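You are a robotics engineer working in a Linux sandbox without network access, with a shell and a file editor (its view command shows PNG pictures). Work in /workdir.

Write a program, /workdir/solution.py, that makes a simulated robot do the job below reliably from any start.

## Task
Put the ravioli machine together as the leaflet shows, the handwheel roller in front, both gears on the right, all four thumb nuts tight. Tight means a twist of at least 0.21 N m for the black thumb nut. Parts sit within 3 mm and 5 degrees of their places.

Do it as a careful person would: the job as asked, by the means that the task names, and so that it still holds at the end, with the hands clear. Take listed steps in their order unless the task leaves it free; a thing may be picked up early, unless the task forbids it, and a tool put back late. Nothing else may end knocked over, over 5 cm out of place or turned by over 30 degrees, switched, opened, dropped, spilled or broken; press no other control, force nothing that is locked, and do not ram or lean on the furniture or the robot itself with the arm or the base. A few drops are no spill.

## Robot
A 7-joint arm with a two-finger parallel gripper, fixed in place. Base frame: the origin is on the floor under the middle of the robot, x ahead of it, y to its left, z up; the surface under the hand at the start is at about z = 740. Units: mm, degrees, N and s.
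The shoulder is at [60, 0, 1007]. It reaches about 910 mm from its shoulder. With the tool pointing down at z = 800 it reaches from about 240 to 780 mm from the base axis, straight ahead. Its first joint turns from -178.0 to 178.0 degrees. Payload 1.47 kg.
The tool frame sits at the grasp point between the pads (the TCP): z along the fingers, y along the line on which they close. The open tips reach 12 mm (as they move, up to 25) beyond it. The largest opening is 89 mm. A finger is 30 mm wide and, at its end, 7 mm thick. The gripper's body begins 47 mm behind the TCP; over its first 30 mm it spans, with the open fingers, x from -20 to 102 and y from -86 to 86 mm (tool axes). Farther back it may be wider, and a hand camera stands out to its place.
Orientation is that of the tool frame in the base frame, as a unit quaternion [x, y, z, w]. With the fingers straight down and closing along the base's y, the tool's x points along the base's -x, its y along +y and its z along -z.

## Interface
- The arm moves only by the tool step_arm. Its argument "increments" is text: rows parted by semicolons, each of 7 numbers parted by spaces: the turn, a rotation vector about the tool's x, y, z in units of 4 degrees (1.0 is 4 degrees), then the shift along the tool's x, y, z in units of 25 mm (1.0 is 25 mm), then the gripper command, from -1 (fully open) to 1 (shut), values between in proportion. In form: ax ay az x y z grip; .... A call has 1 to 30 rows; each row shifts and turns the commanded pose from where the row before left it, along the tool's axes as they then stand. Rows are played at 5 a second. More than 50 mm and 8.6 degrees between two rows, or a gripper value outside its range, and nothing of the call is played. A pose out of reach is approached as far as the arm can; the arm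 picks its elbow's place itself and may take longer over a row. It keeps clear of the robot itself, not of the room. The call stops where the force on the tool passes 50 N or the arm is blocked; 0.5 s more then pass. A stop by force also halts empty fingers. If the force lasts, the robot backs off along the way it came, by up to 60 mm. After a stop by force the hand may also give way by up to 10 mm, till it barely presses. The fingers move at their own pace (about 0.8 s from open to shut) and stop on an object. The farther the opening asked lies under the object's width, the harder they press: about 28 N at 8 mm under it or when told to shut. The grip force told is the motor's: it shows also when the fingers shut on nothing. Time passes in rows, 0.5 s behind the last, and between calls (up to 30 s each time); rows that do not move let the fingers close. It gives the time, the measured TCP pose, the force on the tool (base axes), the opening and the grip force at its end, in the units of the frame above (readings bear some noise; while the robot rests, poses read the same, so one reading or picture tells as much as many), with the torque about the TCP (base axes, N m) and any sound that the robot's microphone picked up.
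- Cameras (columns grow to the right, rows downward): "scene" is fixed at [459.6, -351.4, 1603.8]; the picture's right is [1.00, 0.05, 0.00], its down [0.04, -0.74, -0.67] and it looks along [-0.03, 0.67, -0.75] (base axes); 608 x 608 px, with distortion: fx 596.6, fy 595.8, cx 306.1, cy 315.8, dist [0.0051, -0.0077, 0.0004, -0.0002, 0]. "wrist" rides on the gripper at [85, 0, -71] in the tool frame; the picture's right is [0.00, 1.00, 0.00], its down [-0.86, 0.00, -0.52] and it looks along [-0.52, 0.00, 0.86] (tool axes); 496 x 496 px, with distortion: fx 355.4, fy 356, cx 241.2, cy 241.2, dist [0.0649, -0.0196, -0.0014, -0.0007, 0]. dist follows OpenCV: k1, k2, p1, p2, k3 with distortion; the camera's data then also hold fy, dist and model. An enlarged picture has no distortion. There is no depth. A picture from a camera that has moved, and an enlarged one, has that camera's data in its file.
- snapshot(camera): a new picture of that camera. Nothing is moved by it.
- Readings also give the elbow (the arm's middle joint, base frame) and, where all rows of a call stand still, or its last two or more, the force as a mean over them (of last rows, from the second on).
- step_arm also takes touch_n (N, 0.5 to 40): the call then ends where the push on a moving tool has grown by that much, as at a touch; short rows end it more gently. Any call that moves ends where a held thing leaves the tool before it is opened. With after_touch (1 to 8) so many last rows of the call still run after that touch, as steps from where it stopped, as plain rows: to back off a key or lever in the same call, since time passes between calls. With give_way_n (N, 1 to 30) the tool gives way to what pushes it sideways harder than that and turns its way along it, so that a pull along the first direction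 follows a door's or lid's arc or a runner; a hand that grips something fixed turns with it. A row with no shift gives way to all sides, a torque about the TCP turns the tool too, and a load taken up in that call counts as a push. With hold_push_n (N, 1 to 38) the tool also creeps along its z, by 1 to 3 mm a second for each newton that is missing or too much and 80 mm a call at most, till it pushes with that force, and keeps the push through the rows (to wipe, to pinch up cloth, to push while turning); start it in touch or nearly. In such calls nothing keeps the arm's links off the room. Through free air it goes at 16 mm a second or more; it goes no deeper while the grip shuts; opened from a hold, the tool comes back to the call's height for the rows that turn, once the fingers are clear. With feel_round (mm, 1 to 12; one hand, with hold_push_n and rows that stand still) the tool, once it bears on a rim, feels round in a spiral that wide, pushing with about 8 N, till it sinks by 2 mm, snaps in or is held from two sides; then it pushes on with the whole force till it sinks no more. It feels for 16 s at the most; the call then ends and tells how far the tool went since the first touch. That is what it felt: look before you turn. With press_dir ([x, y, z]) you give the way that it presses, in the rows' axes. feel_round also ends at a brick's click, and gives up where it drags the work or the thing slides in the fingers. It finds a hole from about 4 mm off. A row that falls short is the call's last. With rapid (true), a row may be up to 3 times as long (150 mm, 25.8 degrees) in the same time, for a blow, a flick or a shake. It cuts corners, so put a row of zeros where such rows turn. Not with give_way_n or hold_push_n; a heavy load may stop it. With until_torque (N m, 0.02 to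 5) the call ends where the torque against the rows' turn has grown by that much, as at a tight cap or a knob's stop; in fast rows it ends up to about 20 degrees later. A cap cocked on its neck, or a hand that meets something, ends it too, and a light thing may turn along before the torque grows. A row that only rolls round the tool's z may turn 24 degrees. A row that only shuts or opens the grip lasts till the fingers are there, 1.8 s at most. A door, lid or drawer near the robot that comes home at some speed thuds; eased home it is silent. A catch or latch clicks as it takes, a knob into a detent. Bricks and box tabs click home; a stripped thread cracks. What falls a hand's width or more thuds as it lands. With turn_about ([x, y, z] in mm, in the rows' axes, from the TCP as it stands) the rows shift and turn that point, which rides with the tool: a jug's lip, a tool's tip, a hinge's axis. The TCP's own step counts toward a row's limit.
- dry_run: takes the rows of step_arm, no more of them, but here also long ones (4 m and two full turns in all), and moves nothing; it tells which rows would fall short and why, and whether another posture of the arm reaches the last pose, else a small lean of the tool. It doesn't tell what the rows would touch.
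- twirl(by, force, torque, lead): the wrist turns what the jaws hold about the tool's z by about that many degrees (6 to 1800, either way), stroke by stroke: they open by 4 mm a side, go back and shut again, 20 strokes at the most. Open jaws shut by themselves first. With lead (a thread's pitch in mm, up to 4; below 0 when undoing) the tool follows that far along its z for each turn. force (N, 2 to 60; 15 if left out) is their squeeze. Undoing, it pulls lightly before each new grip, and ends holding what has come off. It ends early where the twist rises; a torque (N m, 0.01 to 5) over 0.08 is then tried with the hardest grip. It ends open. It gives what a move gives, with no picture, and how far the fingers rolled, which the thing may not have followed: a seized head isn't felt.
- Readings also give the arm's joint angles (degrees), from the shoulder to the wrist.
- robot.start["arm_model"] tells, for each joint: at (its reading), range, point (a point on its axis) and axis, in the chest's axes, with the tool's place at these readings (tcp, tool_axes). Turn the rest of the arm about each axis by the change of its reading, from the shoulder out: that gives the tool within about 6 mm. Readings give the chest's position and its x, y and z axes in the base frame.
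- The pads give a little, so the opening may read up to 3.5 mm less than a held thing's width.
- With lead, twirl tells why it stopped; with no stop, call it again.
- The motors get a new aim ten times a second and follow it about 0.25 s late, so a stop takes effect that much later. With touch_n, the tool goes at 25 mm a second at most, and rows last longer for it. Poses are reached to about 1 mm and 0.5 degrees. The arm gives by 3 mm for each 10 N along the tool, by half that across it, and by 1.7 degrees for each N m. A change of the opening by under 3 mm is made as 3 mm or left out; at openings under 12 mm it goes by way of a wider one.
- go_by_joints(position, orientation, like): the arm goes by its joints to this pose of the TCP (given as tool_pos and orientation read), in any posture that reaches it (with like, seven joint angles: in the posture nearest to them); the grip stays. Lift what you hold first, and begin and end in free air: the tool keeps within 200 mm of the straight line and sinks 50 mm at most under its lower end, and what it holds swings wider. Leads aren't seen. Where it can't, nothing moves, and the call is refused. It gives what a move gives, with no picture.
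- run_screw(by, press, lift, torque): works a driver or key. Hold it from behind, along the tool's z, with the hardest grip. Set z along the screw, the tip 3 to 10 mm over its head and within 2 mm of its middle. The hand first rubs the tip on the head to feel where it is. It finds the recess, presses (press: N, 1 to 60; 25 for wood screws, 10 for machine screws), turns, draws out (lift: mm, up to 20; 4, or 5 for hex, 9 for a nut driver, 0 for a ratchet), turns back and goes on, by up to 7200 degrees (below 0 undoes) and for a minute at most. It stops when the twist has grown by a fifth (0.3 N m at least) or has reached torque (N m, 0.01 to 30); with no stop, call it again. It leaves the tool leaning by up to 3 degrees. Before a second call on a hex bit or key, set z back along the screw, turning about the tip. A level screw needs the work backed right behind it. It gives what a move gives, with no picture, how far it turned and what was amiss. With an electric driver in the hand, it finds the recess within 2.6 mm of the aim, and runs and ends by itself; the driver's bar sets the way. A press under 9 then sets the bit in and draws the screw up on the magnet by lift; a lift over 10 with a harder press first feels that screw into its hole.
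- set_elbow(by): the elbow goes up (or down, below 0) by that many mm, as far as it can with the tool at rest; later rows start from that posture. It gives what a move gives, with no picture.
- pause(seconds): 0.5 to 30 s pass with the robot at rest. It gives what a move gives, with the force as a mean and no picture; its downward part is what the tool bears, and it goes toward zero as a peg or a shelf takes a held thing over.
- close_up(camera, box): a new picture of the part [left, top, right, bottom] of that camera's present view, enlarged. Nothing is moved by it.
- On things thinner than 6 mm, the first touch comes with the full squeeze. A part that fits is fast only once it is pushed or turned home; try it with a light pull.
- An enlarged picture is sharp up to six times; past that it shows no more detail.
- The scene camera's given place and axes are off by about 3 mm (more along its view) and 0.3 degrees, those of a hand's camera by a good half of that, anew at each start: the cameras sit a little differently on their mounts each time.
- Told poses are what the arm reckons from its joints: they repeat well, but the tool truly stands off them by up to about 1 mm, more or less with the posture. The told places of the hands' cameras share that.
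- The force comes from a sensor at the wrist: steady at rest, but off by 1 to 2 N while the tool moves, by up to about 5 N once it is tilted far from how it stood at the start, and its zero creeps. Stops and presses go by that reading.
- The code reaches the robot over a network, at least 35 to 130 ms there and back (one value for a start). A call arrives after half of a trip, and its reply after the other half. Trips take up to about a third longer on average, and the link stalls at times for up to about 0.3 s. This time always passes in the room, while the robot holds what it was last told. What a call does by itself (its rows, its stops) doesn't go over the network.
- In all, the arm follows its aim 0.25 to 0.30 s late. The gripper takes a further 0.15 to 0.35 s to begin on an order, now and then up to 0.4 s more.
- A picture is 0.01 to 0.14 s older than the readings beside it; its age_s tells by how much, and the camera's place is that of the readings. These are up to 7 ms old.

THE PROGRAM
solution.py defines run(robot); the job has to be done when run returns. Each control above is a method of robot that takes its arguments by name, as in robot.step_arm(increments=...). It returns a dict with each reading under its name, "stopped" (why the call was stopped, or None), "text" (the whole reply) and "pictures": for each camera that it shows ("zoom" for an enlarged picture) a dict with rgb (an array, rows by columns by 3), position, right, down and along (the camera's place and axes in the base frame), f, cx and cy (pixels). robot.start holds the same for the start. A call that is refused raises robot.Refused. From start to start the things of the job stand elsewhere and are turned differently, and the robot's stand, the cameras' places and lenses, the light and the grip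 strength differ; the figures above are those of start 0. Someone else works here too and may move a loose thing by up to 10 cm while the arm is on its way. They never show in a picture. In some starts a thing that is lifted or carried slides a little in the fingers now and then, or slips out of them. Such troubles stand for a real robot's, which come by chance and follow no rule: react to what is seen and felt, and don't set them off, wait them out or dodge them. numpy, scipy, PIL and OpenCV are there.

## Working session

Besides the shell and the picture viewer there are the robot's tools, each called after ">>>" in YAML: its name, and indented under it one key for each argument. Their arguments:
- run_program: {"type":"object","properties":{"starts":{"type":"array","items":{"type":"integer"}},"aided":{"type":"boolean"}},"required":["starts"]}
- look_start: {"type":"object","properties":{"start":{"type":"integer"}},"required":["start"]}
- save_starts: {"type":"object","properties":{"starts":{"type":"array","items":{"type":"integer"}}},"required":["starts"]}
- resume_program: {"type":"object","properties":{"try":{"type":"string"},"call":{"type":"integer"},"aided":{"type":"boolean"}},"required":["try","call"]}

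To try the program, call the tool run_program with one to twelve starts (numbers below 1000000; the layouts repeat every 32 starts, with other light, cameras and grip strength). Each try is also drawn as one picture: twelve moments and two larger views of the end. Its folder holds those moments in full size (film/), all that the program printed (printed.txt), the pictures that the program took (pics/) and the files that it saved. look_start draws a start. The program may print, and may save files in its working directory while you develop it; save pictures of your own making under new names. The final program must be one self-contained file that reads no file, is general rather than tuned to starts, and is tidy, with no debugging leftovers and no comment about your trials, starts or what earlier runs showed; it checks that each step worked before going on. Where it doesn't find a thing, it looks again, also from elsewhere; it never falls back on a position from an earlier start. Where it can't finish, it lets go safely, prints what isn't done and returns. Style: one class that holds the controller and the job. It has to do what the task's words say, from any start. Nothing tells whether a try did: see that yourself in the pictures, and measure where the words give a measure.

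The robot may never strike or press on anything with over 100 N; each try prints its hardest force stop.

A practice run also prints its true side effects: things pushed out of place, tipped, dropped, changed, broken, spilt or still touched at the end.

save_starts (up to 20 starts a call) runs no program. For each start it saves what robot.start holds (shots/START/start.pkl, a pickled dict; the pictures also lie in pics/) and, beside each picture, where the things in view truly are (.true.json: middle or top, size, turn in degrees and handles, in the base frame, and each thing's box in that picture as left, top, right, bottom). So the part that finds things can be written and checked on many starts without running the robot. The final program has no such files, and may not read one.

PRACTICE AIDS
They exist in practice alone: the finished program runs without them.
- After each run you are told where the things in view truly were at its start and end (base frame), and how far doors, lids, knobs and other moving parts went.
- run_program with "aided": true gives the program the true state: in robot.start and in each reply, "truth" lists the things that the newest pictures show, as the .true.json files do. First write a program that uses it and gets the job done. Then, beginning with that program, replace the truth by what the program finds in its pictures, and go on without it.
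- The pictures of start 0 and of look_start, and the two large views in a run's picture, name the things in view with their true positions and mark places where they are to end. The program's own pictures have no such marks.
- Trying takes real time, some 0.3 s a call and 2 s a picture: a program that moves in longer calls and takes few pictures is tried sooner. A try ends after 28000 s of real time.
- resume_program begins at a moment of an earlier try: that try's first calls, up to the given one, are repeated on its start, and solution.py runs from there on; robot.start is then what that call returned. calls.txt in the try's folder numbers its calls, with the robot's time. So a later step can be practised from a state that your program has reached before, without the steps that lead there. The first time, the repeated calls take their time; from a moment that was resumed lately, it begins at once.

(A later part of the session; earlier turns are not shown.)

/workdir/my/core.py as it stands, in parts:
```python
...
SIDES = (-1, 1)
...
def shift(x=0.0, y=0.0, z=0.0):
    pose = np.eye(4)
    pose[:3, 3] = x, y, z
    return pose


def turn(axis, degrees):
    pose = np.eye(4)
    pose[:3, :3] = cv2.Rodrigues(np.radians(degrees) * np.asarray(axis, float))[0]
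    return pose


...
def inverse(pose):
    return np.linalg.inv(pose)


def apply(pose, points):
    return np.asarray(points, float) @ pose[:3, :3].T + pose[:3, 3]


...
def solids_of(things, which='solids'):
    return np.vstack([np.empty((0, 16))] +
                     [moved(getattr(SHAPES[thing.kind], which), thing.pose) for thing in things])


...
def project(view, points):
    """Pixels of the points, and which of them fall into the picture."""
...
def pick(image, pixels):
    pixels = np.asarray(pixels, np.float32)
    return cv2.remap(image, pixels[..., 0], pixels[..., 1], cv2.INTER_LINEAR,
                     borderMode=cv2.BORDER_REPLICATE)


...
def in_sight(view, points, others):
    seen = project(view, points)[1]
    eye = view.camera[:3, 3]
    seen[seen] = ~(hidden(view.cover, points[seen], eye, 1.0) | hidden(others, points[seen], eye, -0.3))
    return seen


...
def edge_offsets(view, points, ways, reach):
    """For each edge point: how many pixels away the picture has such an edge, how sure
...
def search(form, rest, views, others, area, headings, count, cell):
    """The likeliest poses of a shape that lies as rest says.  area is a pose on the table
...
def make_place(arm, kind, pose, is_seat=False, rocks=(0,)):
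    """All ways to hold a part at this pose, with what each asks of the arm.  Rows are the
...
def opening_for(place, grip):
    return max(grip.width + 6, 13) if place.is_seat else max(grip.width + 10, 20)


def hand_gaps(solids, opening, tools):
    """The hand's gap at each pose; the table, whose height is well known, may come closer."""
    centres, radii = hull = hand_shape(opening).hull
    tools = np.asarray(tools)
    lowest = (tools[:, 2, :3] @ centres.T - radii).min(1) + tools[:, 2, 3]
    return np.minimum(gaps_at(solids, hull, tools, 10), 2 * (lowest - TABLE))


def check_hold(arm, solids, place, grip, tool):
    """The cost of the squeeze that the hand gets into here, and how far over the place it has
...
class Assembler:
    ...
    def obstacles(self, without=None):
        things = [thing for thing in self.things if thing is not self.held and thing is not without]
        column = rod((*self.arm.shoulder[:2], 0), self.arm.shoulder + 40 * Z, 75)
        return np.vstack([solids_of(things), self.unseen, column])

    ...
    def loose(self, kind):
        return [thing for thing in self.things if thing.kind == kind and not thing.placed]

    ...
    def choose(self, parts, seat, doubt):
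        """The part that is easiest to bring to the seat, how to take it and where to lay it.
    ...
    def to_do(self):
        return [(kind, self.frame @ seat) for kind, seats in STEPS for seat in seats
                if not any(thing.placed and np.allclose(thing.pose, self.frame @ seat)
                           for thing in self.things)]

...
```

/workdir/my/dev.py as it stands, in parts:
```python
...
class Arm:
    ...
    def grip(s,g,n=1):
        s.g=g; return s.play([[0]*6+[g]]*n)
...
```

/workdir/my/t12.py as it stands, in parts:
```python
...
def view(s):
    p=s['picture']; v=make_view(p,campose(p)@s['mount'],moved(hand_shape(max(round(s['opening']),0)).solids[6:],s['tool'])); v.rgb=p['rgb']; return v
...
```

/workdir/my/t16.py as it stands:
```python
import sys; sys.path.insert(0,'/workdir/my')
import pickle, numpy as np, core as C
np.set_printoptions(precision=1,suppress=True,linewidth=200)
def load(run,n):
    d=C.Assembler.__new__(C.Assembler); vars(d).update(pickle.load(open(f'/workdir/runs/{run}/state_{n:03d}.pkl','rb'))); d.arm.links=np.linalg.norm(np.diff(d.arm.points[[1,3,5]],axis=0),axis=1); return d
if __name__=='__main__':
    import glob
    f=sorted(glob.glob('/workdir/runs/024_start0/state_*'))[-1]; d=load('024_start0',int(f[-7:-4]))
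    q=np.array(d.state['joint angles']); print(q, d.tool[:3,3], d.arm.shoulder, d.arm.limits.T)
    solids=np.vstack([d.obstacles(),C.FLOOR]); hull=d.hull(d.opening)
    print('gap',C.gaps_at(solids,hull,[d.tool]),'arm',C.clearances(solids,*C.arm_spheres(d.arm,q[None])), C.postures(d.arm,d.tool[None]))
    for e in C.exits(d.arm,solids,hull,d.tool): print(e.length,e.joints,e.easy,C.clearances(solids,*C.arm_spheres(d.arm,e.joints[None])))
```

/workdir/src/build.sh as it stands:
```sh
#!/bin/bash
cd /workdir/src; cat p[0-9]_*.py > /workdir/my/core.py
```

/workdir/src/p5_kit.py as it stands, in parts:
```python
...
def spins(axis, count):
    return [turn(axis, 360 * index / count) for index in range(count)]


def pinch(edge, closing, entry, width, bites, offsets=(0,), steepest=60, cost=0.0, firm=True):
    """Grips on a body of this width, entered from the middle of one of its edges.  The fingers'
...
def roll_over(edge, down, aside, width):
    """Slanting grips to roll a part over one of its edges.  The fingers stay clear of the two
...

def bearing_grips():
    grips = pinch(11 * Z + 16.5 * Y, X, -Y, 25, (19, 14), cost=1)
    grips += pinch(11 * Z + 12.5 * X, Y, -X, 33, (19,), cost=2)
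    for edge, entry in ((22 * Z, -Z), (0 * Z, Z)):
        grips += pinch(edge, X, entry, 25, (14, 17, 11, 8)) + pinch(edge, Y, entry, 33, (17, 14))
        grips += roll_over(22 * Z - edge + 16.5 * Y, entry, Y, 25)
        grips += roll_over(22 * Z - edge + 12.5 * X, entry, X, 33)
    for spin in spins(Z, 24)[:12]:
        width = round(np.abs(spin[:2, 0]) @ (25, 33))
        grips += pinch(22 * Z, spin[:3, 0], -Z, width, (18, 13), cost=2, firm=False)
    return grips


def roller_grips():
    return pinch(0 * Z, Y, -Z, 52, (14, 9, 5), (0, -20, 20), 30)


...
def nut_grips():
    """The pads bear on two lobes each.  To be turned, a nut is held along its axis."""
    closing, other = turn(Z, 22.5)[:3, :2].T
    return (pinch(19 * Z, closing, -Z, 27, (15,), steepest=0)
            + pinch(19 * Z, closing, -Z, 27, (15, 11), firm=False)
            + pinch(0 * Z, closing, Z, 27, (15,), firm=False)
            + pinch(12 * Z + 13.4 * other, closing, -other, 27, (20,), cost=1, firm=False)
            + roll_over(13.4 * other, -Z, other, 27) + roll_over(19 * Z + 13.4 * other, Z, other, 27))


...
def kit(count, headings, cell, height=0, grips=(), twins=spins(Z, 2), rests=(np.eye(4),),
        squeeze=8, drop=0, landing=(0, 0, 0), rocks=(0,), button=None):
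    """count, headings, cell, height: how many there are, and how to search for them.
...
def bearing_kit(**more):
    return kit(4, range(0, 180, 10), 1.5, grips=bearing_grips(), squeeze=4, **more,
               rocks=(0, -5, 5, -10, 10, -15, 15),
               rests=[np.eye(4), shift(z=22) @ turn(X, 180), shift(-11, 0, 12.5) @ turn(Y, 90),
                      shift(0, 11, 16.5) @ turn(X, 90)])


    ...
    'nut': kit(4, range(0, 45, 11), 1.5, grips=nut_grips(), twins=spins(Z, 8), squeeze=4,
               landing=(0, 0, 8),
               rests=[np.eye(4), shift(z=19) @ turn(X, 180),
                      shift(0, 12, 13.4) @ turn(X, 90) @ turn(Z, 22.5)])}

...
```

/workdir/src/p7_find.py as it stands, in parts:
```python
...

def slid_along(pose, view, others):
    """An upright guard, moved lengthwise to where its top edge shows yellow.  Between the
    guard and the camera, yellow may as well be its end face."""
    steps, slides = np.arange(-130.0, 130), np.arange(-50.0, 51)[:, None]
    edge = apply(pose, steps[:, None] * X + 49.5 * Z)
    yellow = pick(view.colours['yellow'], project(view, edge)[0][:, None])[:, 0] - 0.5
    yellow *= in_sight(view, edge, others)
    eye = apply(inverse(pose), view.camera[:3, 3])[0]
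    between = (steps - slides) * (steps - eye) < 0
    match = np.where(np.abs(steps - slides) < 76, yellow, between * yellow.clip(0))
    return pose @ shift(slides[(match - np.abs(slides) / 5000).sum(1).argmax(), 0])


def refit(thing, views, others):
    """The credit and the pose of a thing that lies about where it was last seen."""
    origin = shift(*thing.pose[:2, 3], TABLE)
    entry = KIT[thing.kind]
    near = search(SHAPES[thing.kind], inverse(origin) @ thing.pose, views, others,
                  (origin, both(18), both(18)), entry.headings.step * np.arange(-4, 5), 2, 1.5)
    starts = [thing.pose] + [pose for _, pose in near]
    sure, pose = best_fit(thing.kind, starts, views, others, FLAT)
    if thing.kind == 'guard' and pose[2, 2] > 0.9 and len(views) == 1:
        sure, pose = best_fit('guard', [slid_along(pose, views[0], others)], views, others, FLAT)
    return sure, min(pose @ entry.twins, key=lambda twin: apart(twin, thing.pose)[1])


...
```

```bash
cd /workdir; for s in 1 3 15 2; do echo "--- $s"; my/lg 025 $s s 22; done
```

```text
--- 1
== #117 handwheel roller -> [  0.0 -26.5  98.0]  from [-299.9    5.0   36.0] w52 c0.8 tilt21 | seat drop 0.0 tilt61 (1s cpu)
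REFUSED go_by_joints [  35.8   -2.9    0.0  151.1   74.4  -46.4 -134.0] from [ 41.7  29.7   1.0  91.8 -24.9  60.4 -32.7]
REFUSED go_by_joints [  35.8   -2.9    0.0  151.1   74.4  -46.4 -134.0] from [ 37.9  13.4   1.3 121.5  23.6   7.0 -82.5]
== #177 blue bearing -> [ 85.0 -26.5  98.0]  from [-206.4  184.5   -0.0] w25 c1.8 tilt15 | seat drop 14.5 tilt15 (1s cpu)
Setback: the fingers missed the blue bearing.
== #295 nut -> [ 85.0  60.0 132.0]  from [  84.6 -167.3   -0.0] w27 c0.0 tilt0 | seat drop 0.0 tilt0 (0s cpu)
   #307 837s step_FEEL [ 84.8  60.0 168.2] F[0.8 0.6 0.7] w26.8 ['the tool went since the first touch: [-1.0, 0.0, -7.8]', 'stopped in row 3: it sank 
== #322 hopper -> [  0.0   0.0 132.0]  from [312.4 194.0  -0.0] w3 c1.0 tilt10 | seat drop 0.0 tilt10 (0s cpu)
The machine is put together.
END robot 899s wall 1678s
--- 3
== #87 white bearing -> [ 85.0 -26.5  76.0]  from [-448.1  102.4    0.0] w25 c1.7 tilt30 | seat drop 0.0 tilt30 (1s cpu)
   #101 256s step_FEEL [ 85.2 -21.4 113.2] F[-0.6  0.1  7.7] w24.8 ['the tool went since the first touch: [0.3, -0.7, -0.2]']
== #120 handwheel roller -> [  0.0 -26.5  98.0]  from [-282.5   49.7   36.0] w52 c0.0 tilt15 | seat drop 0.0 tilt60 (1s cpu)
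REFUSED go_by_joints [  67.6  -19.2    0.0  153.4   59.6  -22.9 -135.7] from [ 75.0  31.7   2.5  96.6 -14.3  39.6 -47.7]
REFUSED go_by_joints [  67.6  -19.2    0.0  153.4   59.6  -22.9 -135.7] from [ 72.4   6.2   0.1 125.1  22.0   8.5 -91.0]
== #212 guard -> [  0.0 -60.0  68.0]  from [299.6  35.8   6.0] w4 c0.5 tilt0 | seat drop 12.0 tilt0 (3s cpu)
Setback: the rack came up with the guard.
== #227 guard -> [  0.0 -60.0  68.0]  from [292.2  23.4  17.9] w4 c0.5 tilt0 | seat drop 12.0 tilt0 (3s cpu)
Setback: the rack came up with the guard.
== #345 hopper -> [  0.0   0.0 132.0]  from [243.0  97.3   0.0] w56 c0.0 tilt0 | seat drop 0.0 tilt0 (0s cpu)
The machine is put together.
END robot 971s wall 1725s
--- 15
== #58 white bearing -> [-85.0  26.5  76.0]  from [-521.7 -176.9    0.0] w25 c0.0 tilt0 | seat drop 0.0 tilt0 (2s cpu)
   #70 176s step_FEEL [-85.2  25.6 109.4] F[ 1.2 -1.7  5.2] w24.8 ['the tool went since the first touch: [-0.6, -0.2, -0.1]']
== #73 white bearing -> [-85.0 -26.5  76.0]  from [-520.8 -123.6    0.0] w25 c0.0 tilt0 | seat drop 0.0 tilt0 (1s cpu)
Setback: the fingers missed the white bearing.
== #263 bar -> [ 85.0   0.0 120.0]  from [174.8 -31.1  -0.0] w24 c2.5 tilt45 | seat drop 0.0 tilt45 (0s cpu)
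REFUSED go_by_joints [ -2.2 -10.7   0.0 145.4  74.5   1.7 -76.2] from [-47.4   9.7   6.3 148.1 -60.9 -29.5  27.1]
REFUSED go_by_joints [ -2.2 -10.7   0.0 145.4  74.5   1.7 -76.2] from [-29.4  -0.4   7.7 146.7   6.2 -14.2 -23.8]
== #281 nut -> [-85.0  60.0 132.0]  from [-265.4 -129.6   -0.0] w27 c0.0 tilt0 | seat drop 0.0 tilt0 (0s cpu)
   #292 642s step_FEEL [-84.8  61.1 168.0] F[ 0.8 -0.6  0.8] w26.8 ['the tool went since the first touch: [-0.5, -0.5, -7.8]', 'stopped in row 3: it s
== #299 nut -> [-85.0 -60.0 132.0]  from [  65.5 -154.9    0.0] w27 c0.0 tilt0 | seat drop 0.0 tilt0 (0s cpu)
   #308 830s go_by [-37.0 -77.9 178.0] F[0.0 6.9 3.8] w22.4 ['heard: thud', 'stopped: the held thing left the tool; the commanded pose is now the meas
Setback: the nut slipped out of the fingers.
== #331 nut -> [ 85.0  60.0 132.0]  from [ -57.3 -201.7    0.0] w27 c0.0 tilt0 | seat drop 0.0 tilt0 (0s cpu)
   #343 891s step_FEEL [ 84.7  59.6 168.0] F[ 0.9 -0.5  1.7] w26.8 ['the tool went since the first touch: [-1.8, -0.6, -8.6]', 'stopped in row 3: it s
Setback: no nut lies where the hand can take it.
GIVE UP a nut could not be put in
Not done: nut, hopper.
END robot 1015s wall 1930s
--- 2
== #57 white bearing -> [-85.0 -26.5  76.0]  from [-347.6  -69.5    0.0] w25 c0.0 tilt0 | seat drop 0.0 tilt0 (2s cpu)
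Setback: the fingers missed the white bearing.
== #70 white bearing -> [-85.0 -26.5  76.0]  from [-334.5 -152.0   -0.0] w25 c0.0 tilt0 | seat drop 0.0 tilt0 (2s cpu)
   #81 190s step_FEEL [-84.9 -27.8 108.7] F[-0.5 -0.1  1.4] w24.9 ['the tool went since the first touch: [-0.6, -0.7, -39.7]', 'stopped in row 3: it s
== #98 white bearing -> [ 85.0 -26.5  76.0]  from [-78.9 122.2   0.0] w33 c2.0 tilt5 | STAGE drop 0.0 tilt0 (14s cpu)
== #142 handwheel roller -> [  0.0 -26.5  98.0]  from [-257.4   33.4   36.0] w52 c0.0 tilt7 | seat drop 0.0 tilt60 (1s cpu)
REFUSED go_by_joints [ 27.7  -0.6   0.0 136.2 -46.8 -20.5 -53.8] from [ 62.1  36.2   0.6  75.5  -1.9  60.6 -81.2]
== #203 blue bearing -> [ 85.0 -26.5  98.0]  from [-140.8  -51.1    0.0] w38 c3.7 tilt30 | STAGE drop 0.0 tilt30 (12s cpu)
== #277 guard -> [  0.0 -60.0  68.0]  from [245.7  49.6   6.0] w4 c0.5 tilt4 | seat drop 12.0 tilt0 (4s cpu)
GIVE UP a guard could not be put in
Not done: guard, bar, bar, nut, nut, nut, nut, hopper.
END robot 693s wall 1286s
```

```bash
cd /workdir; my/lg 025 3 212 246 | cut -c1-150; echo; my/lg 025 2 262 290 | cut -c1-150 | grep -v "^frame e"
```

```text
   #213 506s go_by [298.9  36.2 161.6] F[-0.2  0.2 -0.9] w12.8 
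   #214 507s step_ [299.1  36.1 161.6] F[ 0.0  0.3 -1.2] w20.0 
line_up moved [ 0.4  0.2 -0.0] [  -0.0    0.0 -179.9] credit 0.57 TRUE-ours [-0.8  0.6  0.0] tilt 0
   #216 512s step_t [300.3  36.1  71.2] F[ 0.1  0.4 -0.6] w20.0 
   #217 514s step_ [300.3  36.1  71.3] F[ 0.1  0.5 -0.6] w4.0 
   #218 516s step_t [300.5  36.2 117.0] F[ 0.2  0.2 -1.8] w4.0 
   #219 519s step_t [293.7  22.8  83.1] F[-0.2  0.1 -0.4] w4.0 TOUCH 
   #220 520s step_ [293.7  22.8  83.0] F[ 0.1  0.2 -0.9] w20.0 
   #221 522s step_ [293.4  22.4 173.4] F[-0.1  0.0 -1.5] w20.0 
Setback: the rack came up with the guard.
RECOVER spot [293.4  23.1  17.9] truth [-1 60 93]/0 [293  23  43]/0
   #223 524s go_by [309.8   3.9 236.4] F[-0.4  0.2 -1.4] w20.0 
   #224 526s step_ [310.1   4.1 236.6] F[-0.1  0.4 -1.0] w87.6 
   #226 529s go_by [265.3  -7.2 234.6] F[ 0.5  0.5 -1.4] w87.6 
gather 2 views 0s:  lacking []
== #227 guard -> [  0.0 -60.0  68.0]  from [292.2  23.4  17.9] w4 c0.5 tilt0 | seat drop 12.0 tilt0 (3s cpu)
   #228 534s step_ [265.0  -7.2 234.3] F[ 0.6  0.5 -1.4] w20.0 
   #229 538s go_by [291.7  23.5 173.2] F[-0.1 -0.2 -1.0] w20.0 
line_up moved [-1.2 -0.3 -0.0] [-0.0 -0.0  0.1] credit 0.65 TRUE-ours [-0.6 -0.4  0.1] tilt 0
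   #231 543s step_t [294.0  23.0  83.4] F[ 0.1  0.0 -0.7] w20.0 
   #232 544s step_ [294.0  23.0  83.5] F[ 0.1  0.1 -0.6] w4.0 
   #233 547s step_t [293.9  22.9 128.6] F[-0.1  0.2 -1.7] w4.0 
   #234 550s step_t [285.1   5.3  83.4] F[ 0.3  0.2 -1.4] w4.0 
   #235 551s step_ [285.1   5.3  83.5] F[ 0.1  0.4 -0.9] w20.0 
   #236 553s step_ [284.4   4.6 173.9] F[ 0.2  0.3 -1.1] w20.0 
Setback: the rack came up with the guard.
RECOVER spot [284.9   5.7  17.9] truth [-1 60 93]/0 [284   5  43]/0
   #238 555s go_by [301.8 -13.0 236.5] F[-0.1  0.0 -1.1] w20.0 
   #239 556s step_ [301.9 -13.3 236.8] F[-0.1 -0.1 -0.7] w88.0 
   #241 560s go_by [256.4 -24.7 234.0] F[ 0.5  0.7 -1.3] w88.0 
gather 2 views 0s:  lacking []
== #242 guard -> [  0.0 -60.0  68.0]  from [284.2   6.2  17.9] w4 c0.5 tilt1 | seat drop 12.0 tilt0 (3s cpu)
   #243 565s step_ [256.7 -24.7 234.1] F[ 0.4  0.8 -1.4] w19.6 
   #244 569s go_by [283.5   5.5 173.6] F[ 0.0  0.4 -0.7] w19.6 
line_up moved [1.6 0.3 0.0] [-0.0 -0.0  0.3] credit 0.63 TRUE-ours [ 1.2 -0.3  0.1] tilt 0
   #246 574s step_t [282.3   5.1  82.8] F[-0.1  0.3 -0.9] w19.6 

   #263 630s step_ [218.7  20.2 194.9] F[-0.8 -0.2  0.6] w19.9 
   #264 634s go_by [246.6  41.7 161.0] F[-0.1 -0.4  0.2] w19.9 
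line_up moved [54.9 -0.6 -0.0] [  -0.0    0.0 -179.9] credit 0.53 TRUE-ours [-5.2  1.5 -0.0] tilt 0
== #265 guard -> [  0.0 -60.0  68.0]  from [301.5  34.2   6.0] w4 c3.0 tilt45 | seat drop 12.0 tilt45 (3s cpu)
   #266 641s go_by [219.1  20.0 194.5] F[-0.6 -0.5  0.2] w19.9 
   #267 644s step_t [234.1  52.2 139.1] F[-0.5 -0.5  0.4] w19.9 
line_up moved [52.9 -0.5  0.0] [ 0.0  0.0 -0.1] credit 0.35 TRUE-ours [ 45.9 -12.5  -0.0] tilt 0
== #268 guard -> [  0.0 -60.0  68.0]  from [250.4  48.2   6.0] w4 c0.5 tilt4 | seat drop 12.0 tilt0 (4s cpu)
   #269 650s step_ [220.3  19.7 194.0] F[-0.6 -0.6  0.4] w19.9 
   #270 654s go_by [248.3  41.5 161.3] F[-0.2 -0.3  0.0] w19.9 
line_up moved [-48.4   0.3  -0.0] [-0.0  0.0  0.1] credit 0.59 TRUE-ours [-0.8  0.2 -0.0] tilt 0
== #271 guard -> [  0.0 -60.0  68.0]  from [297.1  35.5   6.0] w4 c1.3 tilt16 | seat drop 12.0 tilt15 (4s cpu)
   #272 663s go_by [270.7  35.0 161.6] F[-0.2 -0.1  0.2] w19.9 
line_up moved [51.7 -0.3  0.0] [-0.0  0.0  0.1] credit 0.49 TRUE-ours [ 49.1 -13.3  -0.0] tilt 0
== #273 guard -> [  0.0 -60.0  68.0]  from [247.2  49.0   6.0] w4 c0.5 tilt4 | seat drop 12.0 tilt0 (4s cpu)
   #274 671s go_by [245.3  42.1 161.1] F[ 0.1 -0.2  0.0] w19.9 
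line_up moved [-51.3   0.4  -0.0] [ 0.0 -0.0 -0.1] credit 0.57 TRUE-ours [-0.3  0.2 -0.0] tilt 0
== #275 guard -> [  0.0 -60.0  68.0]  from [296.6  35.5   6.0] w4 c1.3 tilt16 | seat drop 12.0 tilt15 (4s cpu)
   #276 680s go_by [269.8  35.2 161.1] F[-0.1 -0.3  0.0] w19.9 
line_up moved [52.8 -0.5  0.0] [-0.0  0.0  0.1] credit 0.45 TRUE-ours [ 50.6 -13.9  -0.0] tilt 0
== #277 guard -> [  0.0 -60.0  68.0]  from [245.7  49.6   6.0] w4 c0.5 tilt4 | seat drop 12.0 tilt0 (4s cpu)
   #278 688s go_by [243.5  42.2 161.2] F[-0.1 -0.3  0.0] w19.9 
line_up moved [-59.2   0.7  -0.0] [-0.0  0.0  0.0] credit 0.52 TRUE-ours [-6.5  1.9 -0.0] tilt 0
GIVE UP a guard could not be put in
   #280 691s go_by [ -7.5 -34.8 424.2] F[ 0.0 -0.8  0.1] w19.9 
   #281 693s step_ [ -7.1 -35.2 424.5] F[-0.1 -0.9  0.1] w88.5 
Not done: guard, bar, bar, nut, nut, nut, nut, hopper.
END robot 693s wall 1286s
```

```bash
cd /workdir; my/lg 025 15 292 316 | cut -c1-330; my/lg 025 15 | grep -E "pan|RECOVER" | uniq | head
```

```text
   #292 642s step_FEEL [-84.8  61.1 168.0] F[ 0.8 -0.6  0.8] w26.8 ['the tool went since the first touch: [-0.5, -0.5, -7.8]', 'stopped in row 3: it sank and bears again, or is held from two sides; the commande
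   #293 708s twirl [-84.7  60.6 164.6] F[ 0.6 -0.4  0.6] w41.2 ['fingers rolled: 1080.0', 'strokes: 7']
   #294 770s twirl [-84.9  60.5 162.2] F[ 0.6 -0.3  0.5] w41.2 ['fingers rolled: 900.0', 'strokes: 6']
   #295 796s twirl [-85.4  61.1 161.3] F[ 0.5 -0.4  0.3] w41.2 ['fingers rolled: 166.0', 'strokes: 3', 'stopped: the twist at the wrist rose to the torque asked for']
   #296 808s twirl [-85.4  61.2 161.4] F[ 0.6 -0.2  0.5] w41.2 ['fingers rolled: 1.0', 'strokes: 2', 'stopped: the twist at the wrist rose to the torque asked for']
   #297 810s step_ [-85.4  61.2 161.3] F[ 0.5 -0.2  0.5] w43.9 
   #298 812s step_ [-85.2  61.2 251.9] F[ 0.5 -0.1  0.3] w43.9 
frame error [0.8 0.1 0.0] [-0.0  0.0 -0.0]
SEEN1 nut off [0.0 0.1 0.2] [-0.2  0.2 33.5] credit 0.48 
== #299 nut -> [-85.0 -60.0 132.0]  from [  65.5 -154.9    0.0] w27 c0.0 tilt0 | seat drop 0.0 tilt0 (0s cpu)
   #300 814s step_ [-85.2  61.2 251.6] F[ 0.6 -0.3  0.2] w37.2 
   #301 816s go_by [  65.5 -155.1  144.0] F[ 0.7 -0.2  0.3] w37.2 
   #302 818s step_t [  65.5 -154.4  119.7] F[ 0.8 -0.3  0.5] w37.2 
line_up moved [-1.1  1.3 -0.0] [  0.0   0.0 -89.6] credit 0.60 
   #304 823s step_t [  64.3 -154.8   28.4] F[ 0.5 -0.4  0.6] w37.2 
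   #305 824s step_ [  64.3 -154.9   28.3] F[ 0.5 -0.2  0.6] w26.8 
   #306 827s step_t [  64.4 -154.8   73.4] F[ 0.7 -0.4  0.0] w26.8 
   #307 828s step_ [  64.4 -154.9   98.6] F[ 0.6 -0.3  0.1] w26.8 
   #308 830s go_by [-37.0 -77.9 178.0] F[0.0 6.9 3.8] w22.4 ['heard: thud', 'stopped: the held thing left the tool; the commanded pose is now the measured one']
Setback: the nut slipped out of the fingers.
RECOVER spot [-36.9 -77.6 149.6] truth [-84  61 141]/0 [ -57 -201    9]/0 [ -17 -152    9]/0 [ 26 -98  13]/90
   #310 831s go_by [-20.5 -22.8 283.9] F[ 0.6 -0.1  0.4] w22.4 
   #311 833s step_ [-20.4 -22.8 283.8] F[ 0.6 -0.1  0.4] w88.0 
   #313 834s go_by [-156.2  -76.9  284.6] F[ 0.6 -0.2  0.3] w88.0 
   #315 837s go_by [-59.9 -78.4 236.3] F[ 0.6 -0.2  0.4] w88.0 
== #36 pan -> [0.0 0.0 8.0]  from [ 419.6 -140.5   -0.0] w3 c0.0 tilt0 | seat drop 0.0 tilt0 (0s cpu)
SEEN1 pan off [-0.2  0.0 -0.7] [-0.6  0.1  0.8] credit 0.45 TRUE-ours [-1.5  1.7  3.0] tilt 2
RECOVER spot [-520.8 -123.6    0.0] truth [-84  27  87]/0 [-507  -48   11]/0 [-354 -197   11]/0 [ 139 -200   11]/0
RECOVER spot [-36.9 -77.6 149.6] truth [-84  61 141]/0 [ -57 -201    9]/0 [ -17 -152    9]/0 [ 26 -98  13]/90
RECOVER spot [ 84.9  59.7 139.4] truth [-84  61 141]/0
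RECOVER spot [ 84.9  59.7 139.4] truth 
```

```bash
cd /workdir; my/lg 025 15 36 58 | cut -c1-150 | grep -vE "go_by"; for s in 1 3 2; do my/lg 025 $s | grep -A3 "== .* pan" | cut -c1-130; done; cd runs/025_start2; python3 -c "
import cv2,numpy as np,glob
fs=['n268_line_guard.jpg','n273_line_guard.jpg',glob.glob('../025_start15/n*seen_pan.jpg')[0]]
a=[cv2.resize(cv2.imread(f),(560,560),interpolation=cv2.INTER_AREA) for f in fs]
cv2.imwrite('/workdir/my/a.png',np.hstack(a))"
```

```text
   #37 86s step_ [-298.3 -167.2  324.6] F[ 0.3 -0.1  0.1] w19.6 
line_up moved [ 0.2 -0.2 -0.0] [ 0.0 -0.0  0.1] credit 0.45 TRUE-ours [2.2 0.1 0.0] tilt 0
   #40 95s step_t [369.4 -88.0  30.4] F[ 0.1 -0.2 -0.1] w19.6 
   #41 96s step_ [369.3 -88.1  30.4] F[-0.1  0.1 -0.2] w2.9 
   #42 99s step_t [368.7 -87.2  75.8] F[-0.1 -0.2 -1.8] w2.9 
   #43 100s step_ [369.0 -87.0 130.9] F[ 0.1  0.1 -2.1] w2.9 
   #45 106s step_t [  0.5 -94.9 159.2] F[-0.1  0.0 -1.8] w3.2 
in hand moved [-0.0 -0.0  5.7] [-0.0 -0.0  0.0] credit 0.33 TRUE-ours [-1.3  0.0  0.7] tilt 1
frame error [-0.2 -0.2  0.2] [-0.0  0.0  0.0]
   #47 113s step_t [ -0.8 -96.0  74.6] F[ 0.0 -0.1 -1.5] w3.2 
   #48 116s step_t [ -1.0 -95.3  47.5] F[ 0.2 -0.1 -1.2] w2.9 TOUCH 
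   #49 117s step_ [ -1.0 -95.2  47.6] F[ 0.2 -0.2  0.0] w12.7 
   #50 119s step_ [ -1.2 -95.5 137.6] F[ 0.0 -0.1 -0.3] w12.7 
   #51 120s step_ [ -1.2 -95.5 137.5] F[ 0.1 -0.1 -0.3] w0.0 
   #53 125s step_t [-0.6 22.0 66.5] F[ 0.1 -0.3 -0.1] w0.0 
   #54 127s step_t [ 0.9 22.6 41.1] F[0.2 0.0 0.1] w0.0 
   #55 130s step_t [ 0.9 58.5 41.3] F[ 0.1  0.1 -0.1] w0.0 
   #56 131s step_ [ 0.9 49.6 41.1] F[ 0.4 -0.2 -0.3] w0.0 
   #57 133s step_ [  1.1  48.7 191.0] F[ 0.0 -0.1 -0.1] w0.0 
frame error [-0.1  0.0  0.4] [0.0 0.0 0.1]
SEEN1 pan off [-0.2  0.0 -0.7] [-0.6  0.1  0.8] credit 0.45 TRUE-ours [-1.5  1.7  3.0] tilt 2
== #58 white bearing -> [-85.0  26.5  76.0]  from [-521.7 -176.9    0.0] w25 c0.0 tilt0 | seat drop 0.0 tilt0 (2s cpu)
== #22 pan -> [0.0 0.0 8.0]  from [ 420.9 -115.8    0.0] w3 c0.0 tilt0 | seat drop 0.0 tilt0 (0s cpu)
line_up moved [-0.4  1.5 -0.0] [ 0.0  0.0 -0.0] credit 0.53 TRUE-ours [1.0 0.3 0.0] tilt 0
in hand moved [ 0.0 -0.0 -0.3] [ 0.0 -0.0 -0.0] credit 0.41 TRUE-ours [ 0.5 -0.1 -2.0] tilt 1
SEEN1 pan off [0.2 0.0 0.4] [ 0.1 -0.1 -0.2] credit 0.54 TRUE-ours [0.8 1.6 0.0] tilt 0
== #22 pan -> [0.0 0.0 8.0]  from [ 391.8 -115.0   -0.0] w3 c0.0 tilt0 | seat drop 0.0 tilt0 (0s cpu)
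line_up moved [-1.0 -0.4 -0.0] [  0.0   0.0 179.7] credit 0.49 TRUE-ours [0.9 2.4 0.0] tilt 0
in hand moved [0.0 0.0 1.5] [ 0.0  0.0 -0.0] credit 0.38 TRUE-ours [-0.5 -0.3  0.7] tilt 1
SEEN1 pan off [0.1 0.1 1.9] [ 0.1  0.0 -0.2] credit 0.54 TRUE-ours [-0.6  0.3  0.0] tilt 0
== #21 pan -> [0.0 0.0 8.0]  from [ 375.6 -140.2    0.0] w3 c0.0 tilt0 | seat drop 0.0 tilt0 (0s cpu)
line_up moved [-1.5  1.6  0.0] [ -0.0  -0.0 179.5] credit 0.55 TRUE-ours [ 0.5 -1.7 -0.0] tilt 0
in hand moved [ 0.0 -0.0  0.8] [-0.0  0.0  0.0] credit 0.38 TRUE-ours [-0.0  0.1  0.2] tilt 1
SEEN1 pan off [0.0 0.0 0.6] [-0.3 -0.2 -1.9] credit 0.48 TRUE-ours [ 0.9  0.8 -0.0] tilt 0
```

View /workdir/my/a.png

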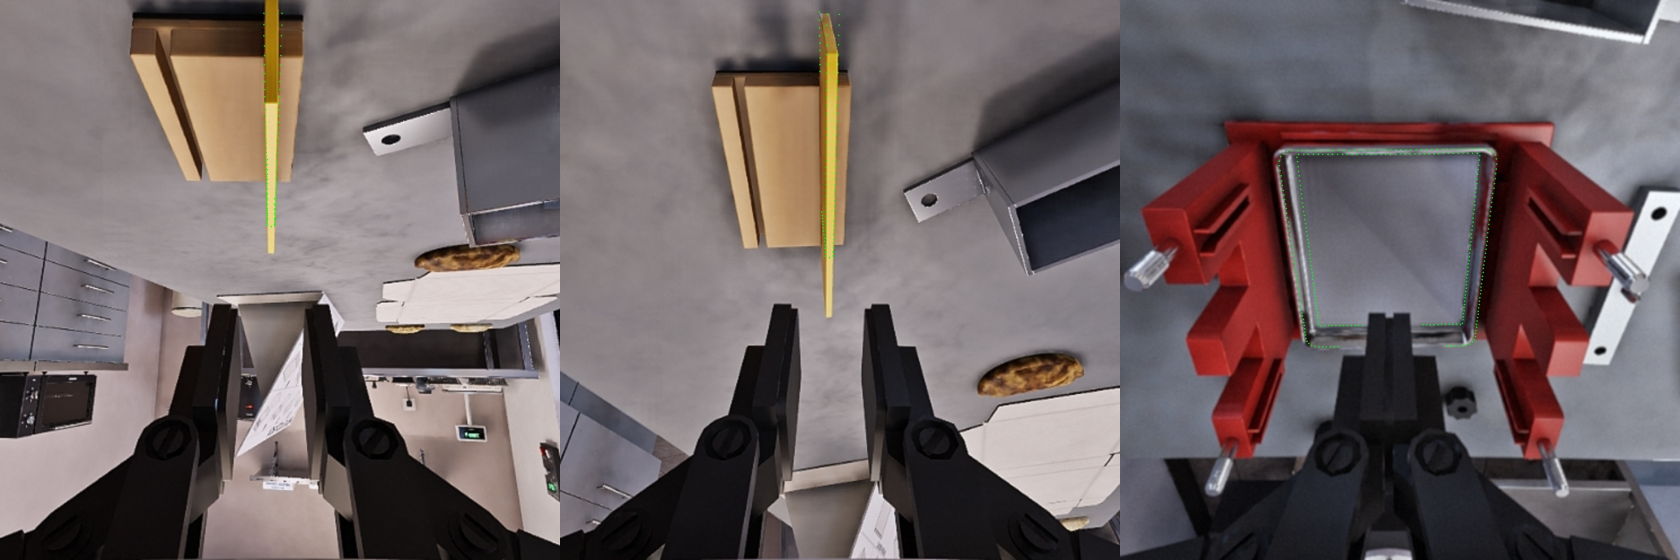

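```bash
cd /workdir/my; cat > t21.py <<'EOF'
from t12 import *
import glob,os,core
def cases():
    for f in sorted(glob.glob('/workdir/runs/02[4-9]_start*/n*_line_guard.jpg')):
        yield os.path.dirname(f),int(os.path.basename(f)[1:4])
out=[]; cache={}
for d,n in cases():
    if d not in cache: cache={d:pickle.load(open(d+'/shots.pkl','rb'))}
    s=[s for s in cache[d] if s['n']==n][0]
    G=[t for t in s['truth'] if t['name']=='yellow finger guard' and t['centre'][2]<800]
    P=[t[1] for t in s['things'] if t[0]=='guard' and not t[2]]
    pose=min(P,key=lambda p:np.linalg.norm(np.cross(p[:3,3]+45*Z-s['tool'][:3,3],s['tool'][:3,2])))
    g=min(G,key=lambda g:abs((g['centre']-pose[:3,3])@pose[:3,1]))
    if abs((g['centre']-pose[:3,3])@pose[:3,1])>5: continue
    others=solids_of([Record(kind=t[0],pose=t[1]) for t in s['things'] if t[1] is not pose],'walls')
    out.append((d[-8:],n,{k:s[k] for k in ('picture','mount','opening','tool')},pose,others,np.array(g['centre'])))
pickle.dump(out,open('guards.pkl','wb')); print(len(out))
for name,n,s,pose,others,c in out[::4]:
    v=view(s); pose=pose@shift((c-pose[:3,3])@pose[:3,0]); pose=fit(SHAPES['guard'],pose,[v],others,FLAT)
    e=apply(pose,np.array([-90,-82,-70,-50,0,50,70,82,90])[:,None]*X+49.5*Z); px,ins=project(v,e)
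    f=lambda k:' '.join('%d'%(9*x) if i else '-' for x,i in zip(pick(v.colours[k],px[:,None])[:,0],ins))
    print(name,n,'eye%4d'%apply(inverse(pose),v.camera[:3,3])[0],f('yellow'),'|',f('wood'))
EOF
python3 t21.py; cat > t22.py <<'EOF'
from t16 import *
import glob
f=sorted(glob.glob('/workdir/runs/025_start15/state_*'))[-1]; d=load('025_start15',int(f[-7:-4]))
p=d.loose('nut')[0]; print(C.inverse(d.frame)@p.pose)
try: a,b,_=d.choose([p],d.to_do()[0][1],0); print(a.grip.width,a.tool[:3,2],b.is_seat,b.tool[:3,2])
except C.Setback as e: print(e)
EOF
python3 t22.py
```

```text
34
_start10 219 eye  83 0 0 8 9 7 9 9 0 - | 0 0 9 9 9 9 9 0 -
_start10 248 eye  17 0 0 9 9 9 9 9 - - | 0 0 9 9 9 9 9 - -
_start10 256 eye  17 0 0 9 9 9 9 9 - - | 0 0 9 9 9 9 9 - -
5_start1 206 eye -73 - - 8 9 9 9 9 0 0 | - - 9 9 9 9 9 0 0
_start15 237 eye -84 0 0 9 9 9 9 9 0 0 | 0 0 9 9 9 9 9 0 0
5_start2 257 eye 127 0 0 0 1 8 8 9 0 0 | 0 0 5 7 9 9 9 8 0
5_start2 268 eye 178 0 0 1 1 1 0 0 9 9 | 0 0 6 7 6 4 3 9 9
5_start2 277 eye 127 0 0 0 0 7 7 9 0 0 | 0 0 5 6 9 9 9 7 0
5_start3 230 eye -82 - 0 9 9 9 9 9 0 0 | - 0 9 9 9 9 9 0 0
[[  -0.1    0.     1.    16.1]
 [   0.9   -0.4    0.1 -100. ]
 [   0.4    0.9    0.    13.4]
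 [   0.     0.     0.     1. ]]
no nut lies where the hand can take it
```

```bash
cd /workdir/src; python3 - <<'EOF'
p=open('p5_kit.py').read()
a=p.index('def bearing_grips():'); b=p.index('def roller_grips():')
p=p[:a]+'''def askew(size, rest, shallow=(4,)):
    """Grips from above, at any heading, on a block of this size that lies as rest says."""
    length, breadth, height = np.abs(rest[:3, :3]) @ size
    grips = []
    for spin in spins(Z, 24)[:12]:
        width = round(np.abs(spin[:2, 0]) @ (length, breadth))
        grips += pinch(apply(rest, size[2] / 2 * Z) + height / 2 * Z, spin[:3, 0], -Z, width,
                       height - np.array(shallow), cost=2, firm=False)
    for grip in grips:
        grip.tool = inverse(rest) @ grip.tool
    return grips


BEARING_RESTS = [np.eye(4), shift(z=22) @ turn(X, 180), shift(-11, 0, 12.5) @ turn(Y, 90),
                 shift(0, 11, 16.5) @ turn(X, 90)]
NUT_RESTS = [np.eye(4), shift(z=19) @ turn(X, 180),
             shift(0, 12, 13.4) @ turn(X, 90) @ turn(Z, 22.5)]


def bearing_grips():
    grips = pinch(11 * Z + 16.5 * Y, X, -Y, 25, (19, 14), cost=1)
    grips += pinch(11 * Z + 12.5 * X, Y, -X, 33, (19,), cost=2)
    for edge, entry in ((22 * Z, -Z), (0 * Z, Z)):
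        grips += pinch(edge, X, entry, 25, (14, 17, 11, 8)) + pinch(edge, Y, entry, 33, (17, 14))
        grips += roll_over(22 * Z - edge + 16.5 * Y, entry, Y, 25)
        grips += roll_over(22 * Z - edge + 12.5 * X, entry, X, 33)
    for rest in BEARING_RESTS:
        grips += askew((25, 33, 22), rest, (4, 9) if rest[2, 2] > 0.9 else (4,))
    return grips


'''+p[b:]
p=p.replace('''    closing, other = turn(Z, 22.5)[:3, :2].T
    return (pinch''','''    closing, other = turn(Z, 22.5)[:3, :2].T
    on_its_side = askew((27, 27, 19), NUT_RESTS[2] @ turn(Z, -22.5))
    for grip in on_its_side:
        grip.tool = turn(Z, -22.5) @ grip.tool
    return (on_its_side + pinch''')
p=p.replace('''    return kit(4, range(0, 180, 10), 1.5, grips=bearing_grips(), squeeze=4, **more,
               rocks=(0, -5, 5, -10, 10, -15, 15),
               rests=[np.eye(4), shift(z=22) @ turn(X, 180), shift(-11, 0, 12.5) @ turn(Y, 90),
                      shift(0, 11, 16.5) @ turn(X, 90)])''','''    return kit(4, range(0, 180, 10), 1.5, grips=bearing_grips(), squeeze=4, rests=BEARING_RESTS,
               rocks=(0, -5, 5, -10, 10, -15, 15), **more)''')
p=p.replace('''               landing=(0, 0, 8),
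               rests=[np.eye(4), shift(z=19) @ turn(X, 180),
                      shift(0, 12, 13.4) @ turn(X, 90) @ turn(Z, 22.5)])}''','''               landing=(0, 0, 8), rests=NUT_RESTS)}''')
open('p5_kit.py','w').write(p)

p=open('p7_find.py').read()
a=p.index('def slid_along('); b=p.index('def refit(')
p=p[:a]+'''def slid_along(pose, view, others):
    """An upright guard, moved lengthwise to where its top edge shows, by its colour or, in
    a glare, by its two sides.  What shows between the guard and the camera may be its end."""
    steps, slides = np.arange(-130.0, 130), np.arange(-50.0, 51)[:, None]
    top = apply(pose, steps[:, None] * X + 49.5 * Z)
    sides = [edge_offsets(view, top + 2 * side * pose[:3, 1], pose[:3, 0], 2) for side in SIDES]
    lined = np.min([sure * (np.abs(offsets) < 1.3) for offsets, sure, _ in sides], 0)
    tinted = pick(view.colours['wood'], project(view, top)[0][:, None])[:, 0]
    shows = (np.clip(2 * tinted + lined, 0, 1) - 0.5) * in_sight(view, top, others)
    eye = apply(inverse(pose), view.camera[:3, 3])[0]
    between = (steps - slides) * (steps - eye) < 0
    match = np.where(np.abs(steps - slides) < 76, shows, between * shows.clip(0))
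    return pose @ shift(slides[(match - np.abs(slides) / 5000).sum(1).argmax(), 0])


'''+p[b:]
open('p7_find.py','w').write(p)
EOF
sh build.sh; cd ../my; python3 t22.py; cat > t23.py <<'EOF'
from t12 import *
for name,n,s,pose,others,c in pickle.load(open('guards.pkl','rb')):
    v=view(s); pose=pose@shift((c-pose[:3,3])@pose[:3,0]); r=[]
    for off in (-20,0,9):
        sure,p=refit(Record(kind='guard',pose=pose@shift(off,1)),[v],others); r.append((inverse(pose)@p)[0,3])
    print('%s %d e%d %s'%(name[-3:],n,apply(inverse(pose),v.camera[:3,3])[0],np.array(r)),end=' | ')
EOF
python3 t23.py
```

```text
[[  -0.1    0.     1.    16.1]
 [   0.9   -0.4    0.1 -100. ]
 [   0.4    0.9    0.    13.4]
 [   0.     0.     0.     1. ]]
no nut lies where the hand can take it
t10 219 e82 [-0.5 -0.5 -0.5] | t10 242 e-157 [7.8 7.9 7.8] | t10 244 e16 [0.2 0.1 0. ] | t10 246 e-157 [2.4 2.4 2.4] | t10 248 e18 [0.2 0.2 0.3] | t10 250 e-156 [1.8 1.8 6.1] | t10 252 e18 [-0.   0.1  0.1] | t10 254 e-158 [7.1 7.2 6.9] | t10 256 e17 [0.2 0.2 0.2] | t10 258 e-157 [6.3 6.7 2. ] | t10 260 e18 [-0.1 -0.  -0. ] | t10 262 e-158 [1.8 2.1 1.9] | rt1 206 e-74 [5.6 5.6 5.6] | rt1 208 e-85 [-0.2 -0.2 -0.2] | rt1 222 e-85 [2.3 2.3 2.3] | t15 223 e-84 [-0.2 -0.3 -0.2] | t15 237 e-84 [0.1 0.1 0.2] | rt2 237 e-87 [ 1.8 -0.8  1.8] | rt2 252 e-180 [1.1 1.2 1.2] | rt2 255 e35 [0.4 0.4 0.4] | rt2 257 e127 [-0.9 -1.  -1. ] | rt2 259 e-31 [-0.5 -0.5 -0.5] | rt2 262 e-177 [1. 1. 1.] | rt2 265 e-36 [-4.7 -0.9 -0.8] | rt2 268 e177 [-1.2 -1.2 -1.2] | rt2 271 e-37 [-0.8 -0.8 -0.8] | rt2 273 e126 [-0.7 -0.7 -0.7] | rt2 275 e-34 [-0.4 -0.4 -0.3] | rt2 277 e127 [-0.7 -0.7 -0.7] | rt2 279 e-32 [-6.2 -6.1 -6.4] | rt3 201 e-84 [-1.1 -1.1 -1.2] | rt3 215 e-84 [-0.8 -0.8 -0.8] | rt3 230 e-83 [-0.6 -0.6 -0.5] | rt3 245 e-84 [1.2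 1.3 1.2] | 
```

```bash
cd /workdir; cat > my/stats.py <<'EOF'
import sys,glob,re,numpy as np
np.set_printoptions(precision=1,suppress=True,linewidth=200)
R={}
for f in sorted(sum((glob.glob(f'/workdir/runs/{r}_start*/log.txt') for r in sys.argv[1:]),[])):
    for l in open(f):
        if l.startswith('=='): kind=re.match(r'== #\d+ (.*?) ->',l)[1]
        m=re.search(r'credit (\S+) TRUE-ours \[(.*?)\]',l)
        if m: R.setdefault((kind,l[:4]),[]).append([float(m[1])]+[float(x) for x in m[2].split()])
for k in sorted(R,key=lambda k:(k[0],k[1][::-1])):
    a=np.array(R[k]); print('%-18s %s n=%2d credit min %.2f med %.2f  |err| med %s max %s'%(*k,len(a),a[:,0].min(),np.median(a[:,0]),np.median(abs(a[:,1:]),0),abs(a[:,1:]).max(0)))
EOF
python3 my/stats.py 024 025 | grep -vE "bearing"; cat > my/t22.py <<'EOF'
from t16 import *
import glob
f=sorted(glob.glob('/workdir/runs/025_start15/state_*'))[-1]; d=load('025_start15',int(f[-7:-4]))
p=d.loose('nut')[0]; solids=d.obstacles(p); src=C.make_place(d.arm,'nut',p.pose); G=C.KIT['nut'].grips
print(np.isfinite(src.cost).sum(), len(G))
for key in list(zip(*np.nonzero(np.isfinite(src.cost)))):
    T=src.tools[key]; F=C.inverse(d.frame)@T
    if key[1]<216 and abs(F[0,1])>0.99 and F[0,0]<0.3 and T[2,2]<-0.8: print(key[1],G[key[1]].width,F[:3,3],F[:3,2],F[:3,0],C.hand_gaps(solids,C.opening_for(src,G[key[1]]),[T]),C.check_hold(d.arm,solids,src,G[key[1]],T))
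print([(t.kind,(C.inverse(d.frame)@t.pose)[:3,3]) for t in d.things if not t.placed and np.linalg.norm((t.pose-p.pose)[:3,3])<120])
EOF
python3 my/t22.py | head -12
```

```text
bar                SEEN n= 6 credit min 0.52 med 0.56  |err| med [0.3 1.4 1.5] max [1.5 1.9 1.5]
bar                line n= 6 credit min 0.61 med 0.65  |err| med [0.6 0.3 1.5] max [1.3 1.3 1.5]
bar                in h n= 6 credit min 0.45 med 0.56  |err| med [0.8 0.5 2. ] max [1.1 0.8 3. ]
guard              SEEN n= 8 credit min 0.43 med 0.48  |err| med [0.9 0.5 0. ] max [1.6 0.7 4. ]
guard              line n=35 credit min 0.01 med 0.61  |err| med [1.1 0.6 0. ] max [52.  18.4  0.1]
guard              in h n= 8 credit min 0.18 med 0.34  |err| med [0.5 0.2 0.2] max [1.5 0.7 0.3]
handwheel roller   SEEN n=13 credit min 0.18 med 0.26  |err| med [1.8 0.4 0. ] max [3.9 1.2 0. ]
handwheel roller   line n=13 credit min 0.22 med 0.46  |err| med [2.  0.4 0. ] max [3.1 1.1 0. ]
handwheel roller   in h n=12 credit min 0.22 med 0.39  |err| med [1.6 0.2 0.2] max [3.1 1.4 3.3]
hopper             SEEN n= 2 credit min 0.56 med 0.60  |err| med [0.2 0.7 0.5] max [0.2 1.  0.5]
hopper             line n= 2 credit min 0.55 med 0.61  |err| med [0.8 0.1 0.5] max [1.5 0.1 0.5]
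hopper             in h n= 2 credit min 0.59 med 0.61  |err| med [0.5 0.3 0.5] max [1.  0.5 0.7]
nut                SEEN n= 1 credit min 0.49 med 0.49  |err| med [1.3 0.1 1.3] max [1.3 0.1 1.3]
nut                line n=10 credit min 0.43 med 0.59  |err| med [0.3 0.8 1.3] max [174.7 154.6 141.3]
nut                in h n= 7 credit min 0.48 med 0.56  |err| med [169.    1.3  26.8] max [171.8 121.9  27.1]
pan                SEEN n= 8 credit min 0.43 med 0.52  |err| med [0.9 0.8 0. ] max [1.5 1.7 3. ]
pan                line n= 8 credit min 0.45 med 0.53  |err| med [0.6 1.2 0. ] max [2.2 2.7 0. ]
pan                in h n= 8 credit min 0.33 med 0.38  |err| med [0.5 0.2 0.7] max [1.3 0.9 2. ]
plain roller       SEEN n= 7 credit min 0.37 med 0.42  |err| med [0.6 0.4 0. ] max [2.  1.2 0. ]
plain roller       line n= 7 credit min 0.40 med 0.47  |err| med [0.3 0.2 0. ] max [1.8 1.4 0. ]
plain roller       in h n= 7 credit min 0.17 med 0.48  |err| med [0.6 0.3 0.6] max [1.6 0.7 2.2]
568 302
115 19 [  25.8 -101.9   32.3] [-0.   0.3 -1. ] [-0.1  1.   0.3] [-5.5] (inf, 0)
117 19 [ 25.6 -99.4  29. ] [ 0.  0. -1.] [-0.1  1.   0. ] [-21.3] (inf, 0)
119 19 [ 25.5 -96.9  32.3] [ 0.  -0.3 -1. ] [-0.1  1.  -0.3] [-21.4] (inf, 0)
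121 19 [ 25.3 -94.6  33.6] [ 0.  -0.5 -0.9] [-0.1  0.9 -0.5] [-31.1] (inf, 0)
121 19 [  26.3 -110.3   31.1] [-0.   0.3 -1. ] [-0.1  1.   0.3] [-4.] (inf, 0)
123 19 [  26.1 -108.4   32. ] [ 0.  0. -1.] [-0.1  1.   0. ] [-23.3] (inf, 0)
125 19 [  26.  -105.5   31.2] [ 0.  -0.3 -1. ] [-0.1  1.  -0.3] [-18.2] (inf, 0)
109 19 [ 24.6 -82.5  21.7] [ 0.  -0.5 -0.9] [-0.1  0.9 -0.5] [-34.8] (inf, 0)
109 19 [ 25.3 -93.3  31.2] [-0.   0.3 -1. ] [-0.1  1.   0.3] [-6.8] (inf, 0)
111 19 [ 25.1 -90.4  32. ] [ 0.  0. -1.] [-0.1  1.   0. ] [-12.6] (inf, 0)
113 19 [ 25.  -88.5  31.1] [ 0.  -0.3 -1. ] [-0.1  1.  -0.3] [-26.5] (inf, 0)
```

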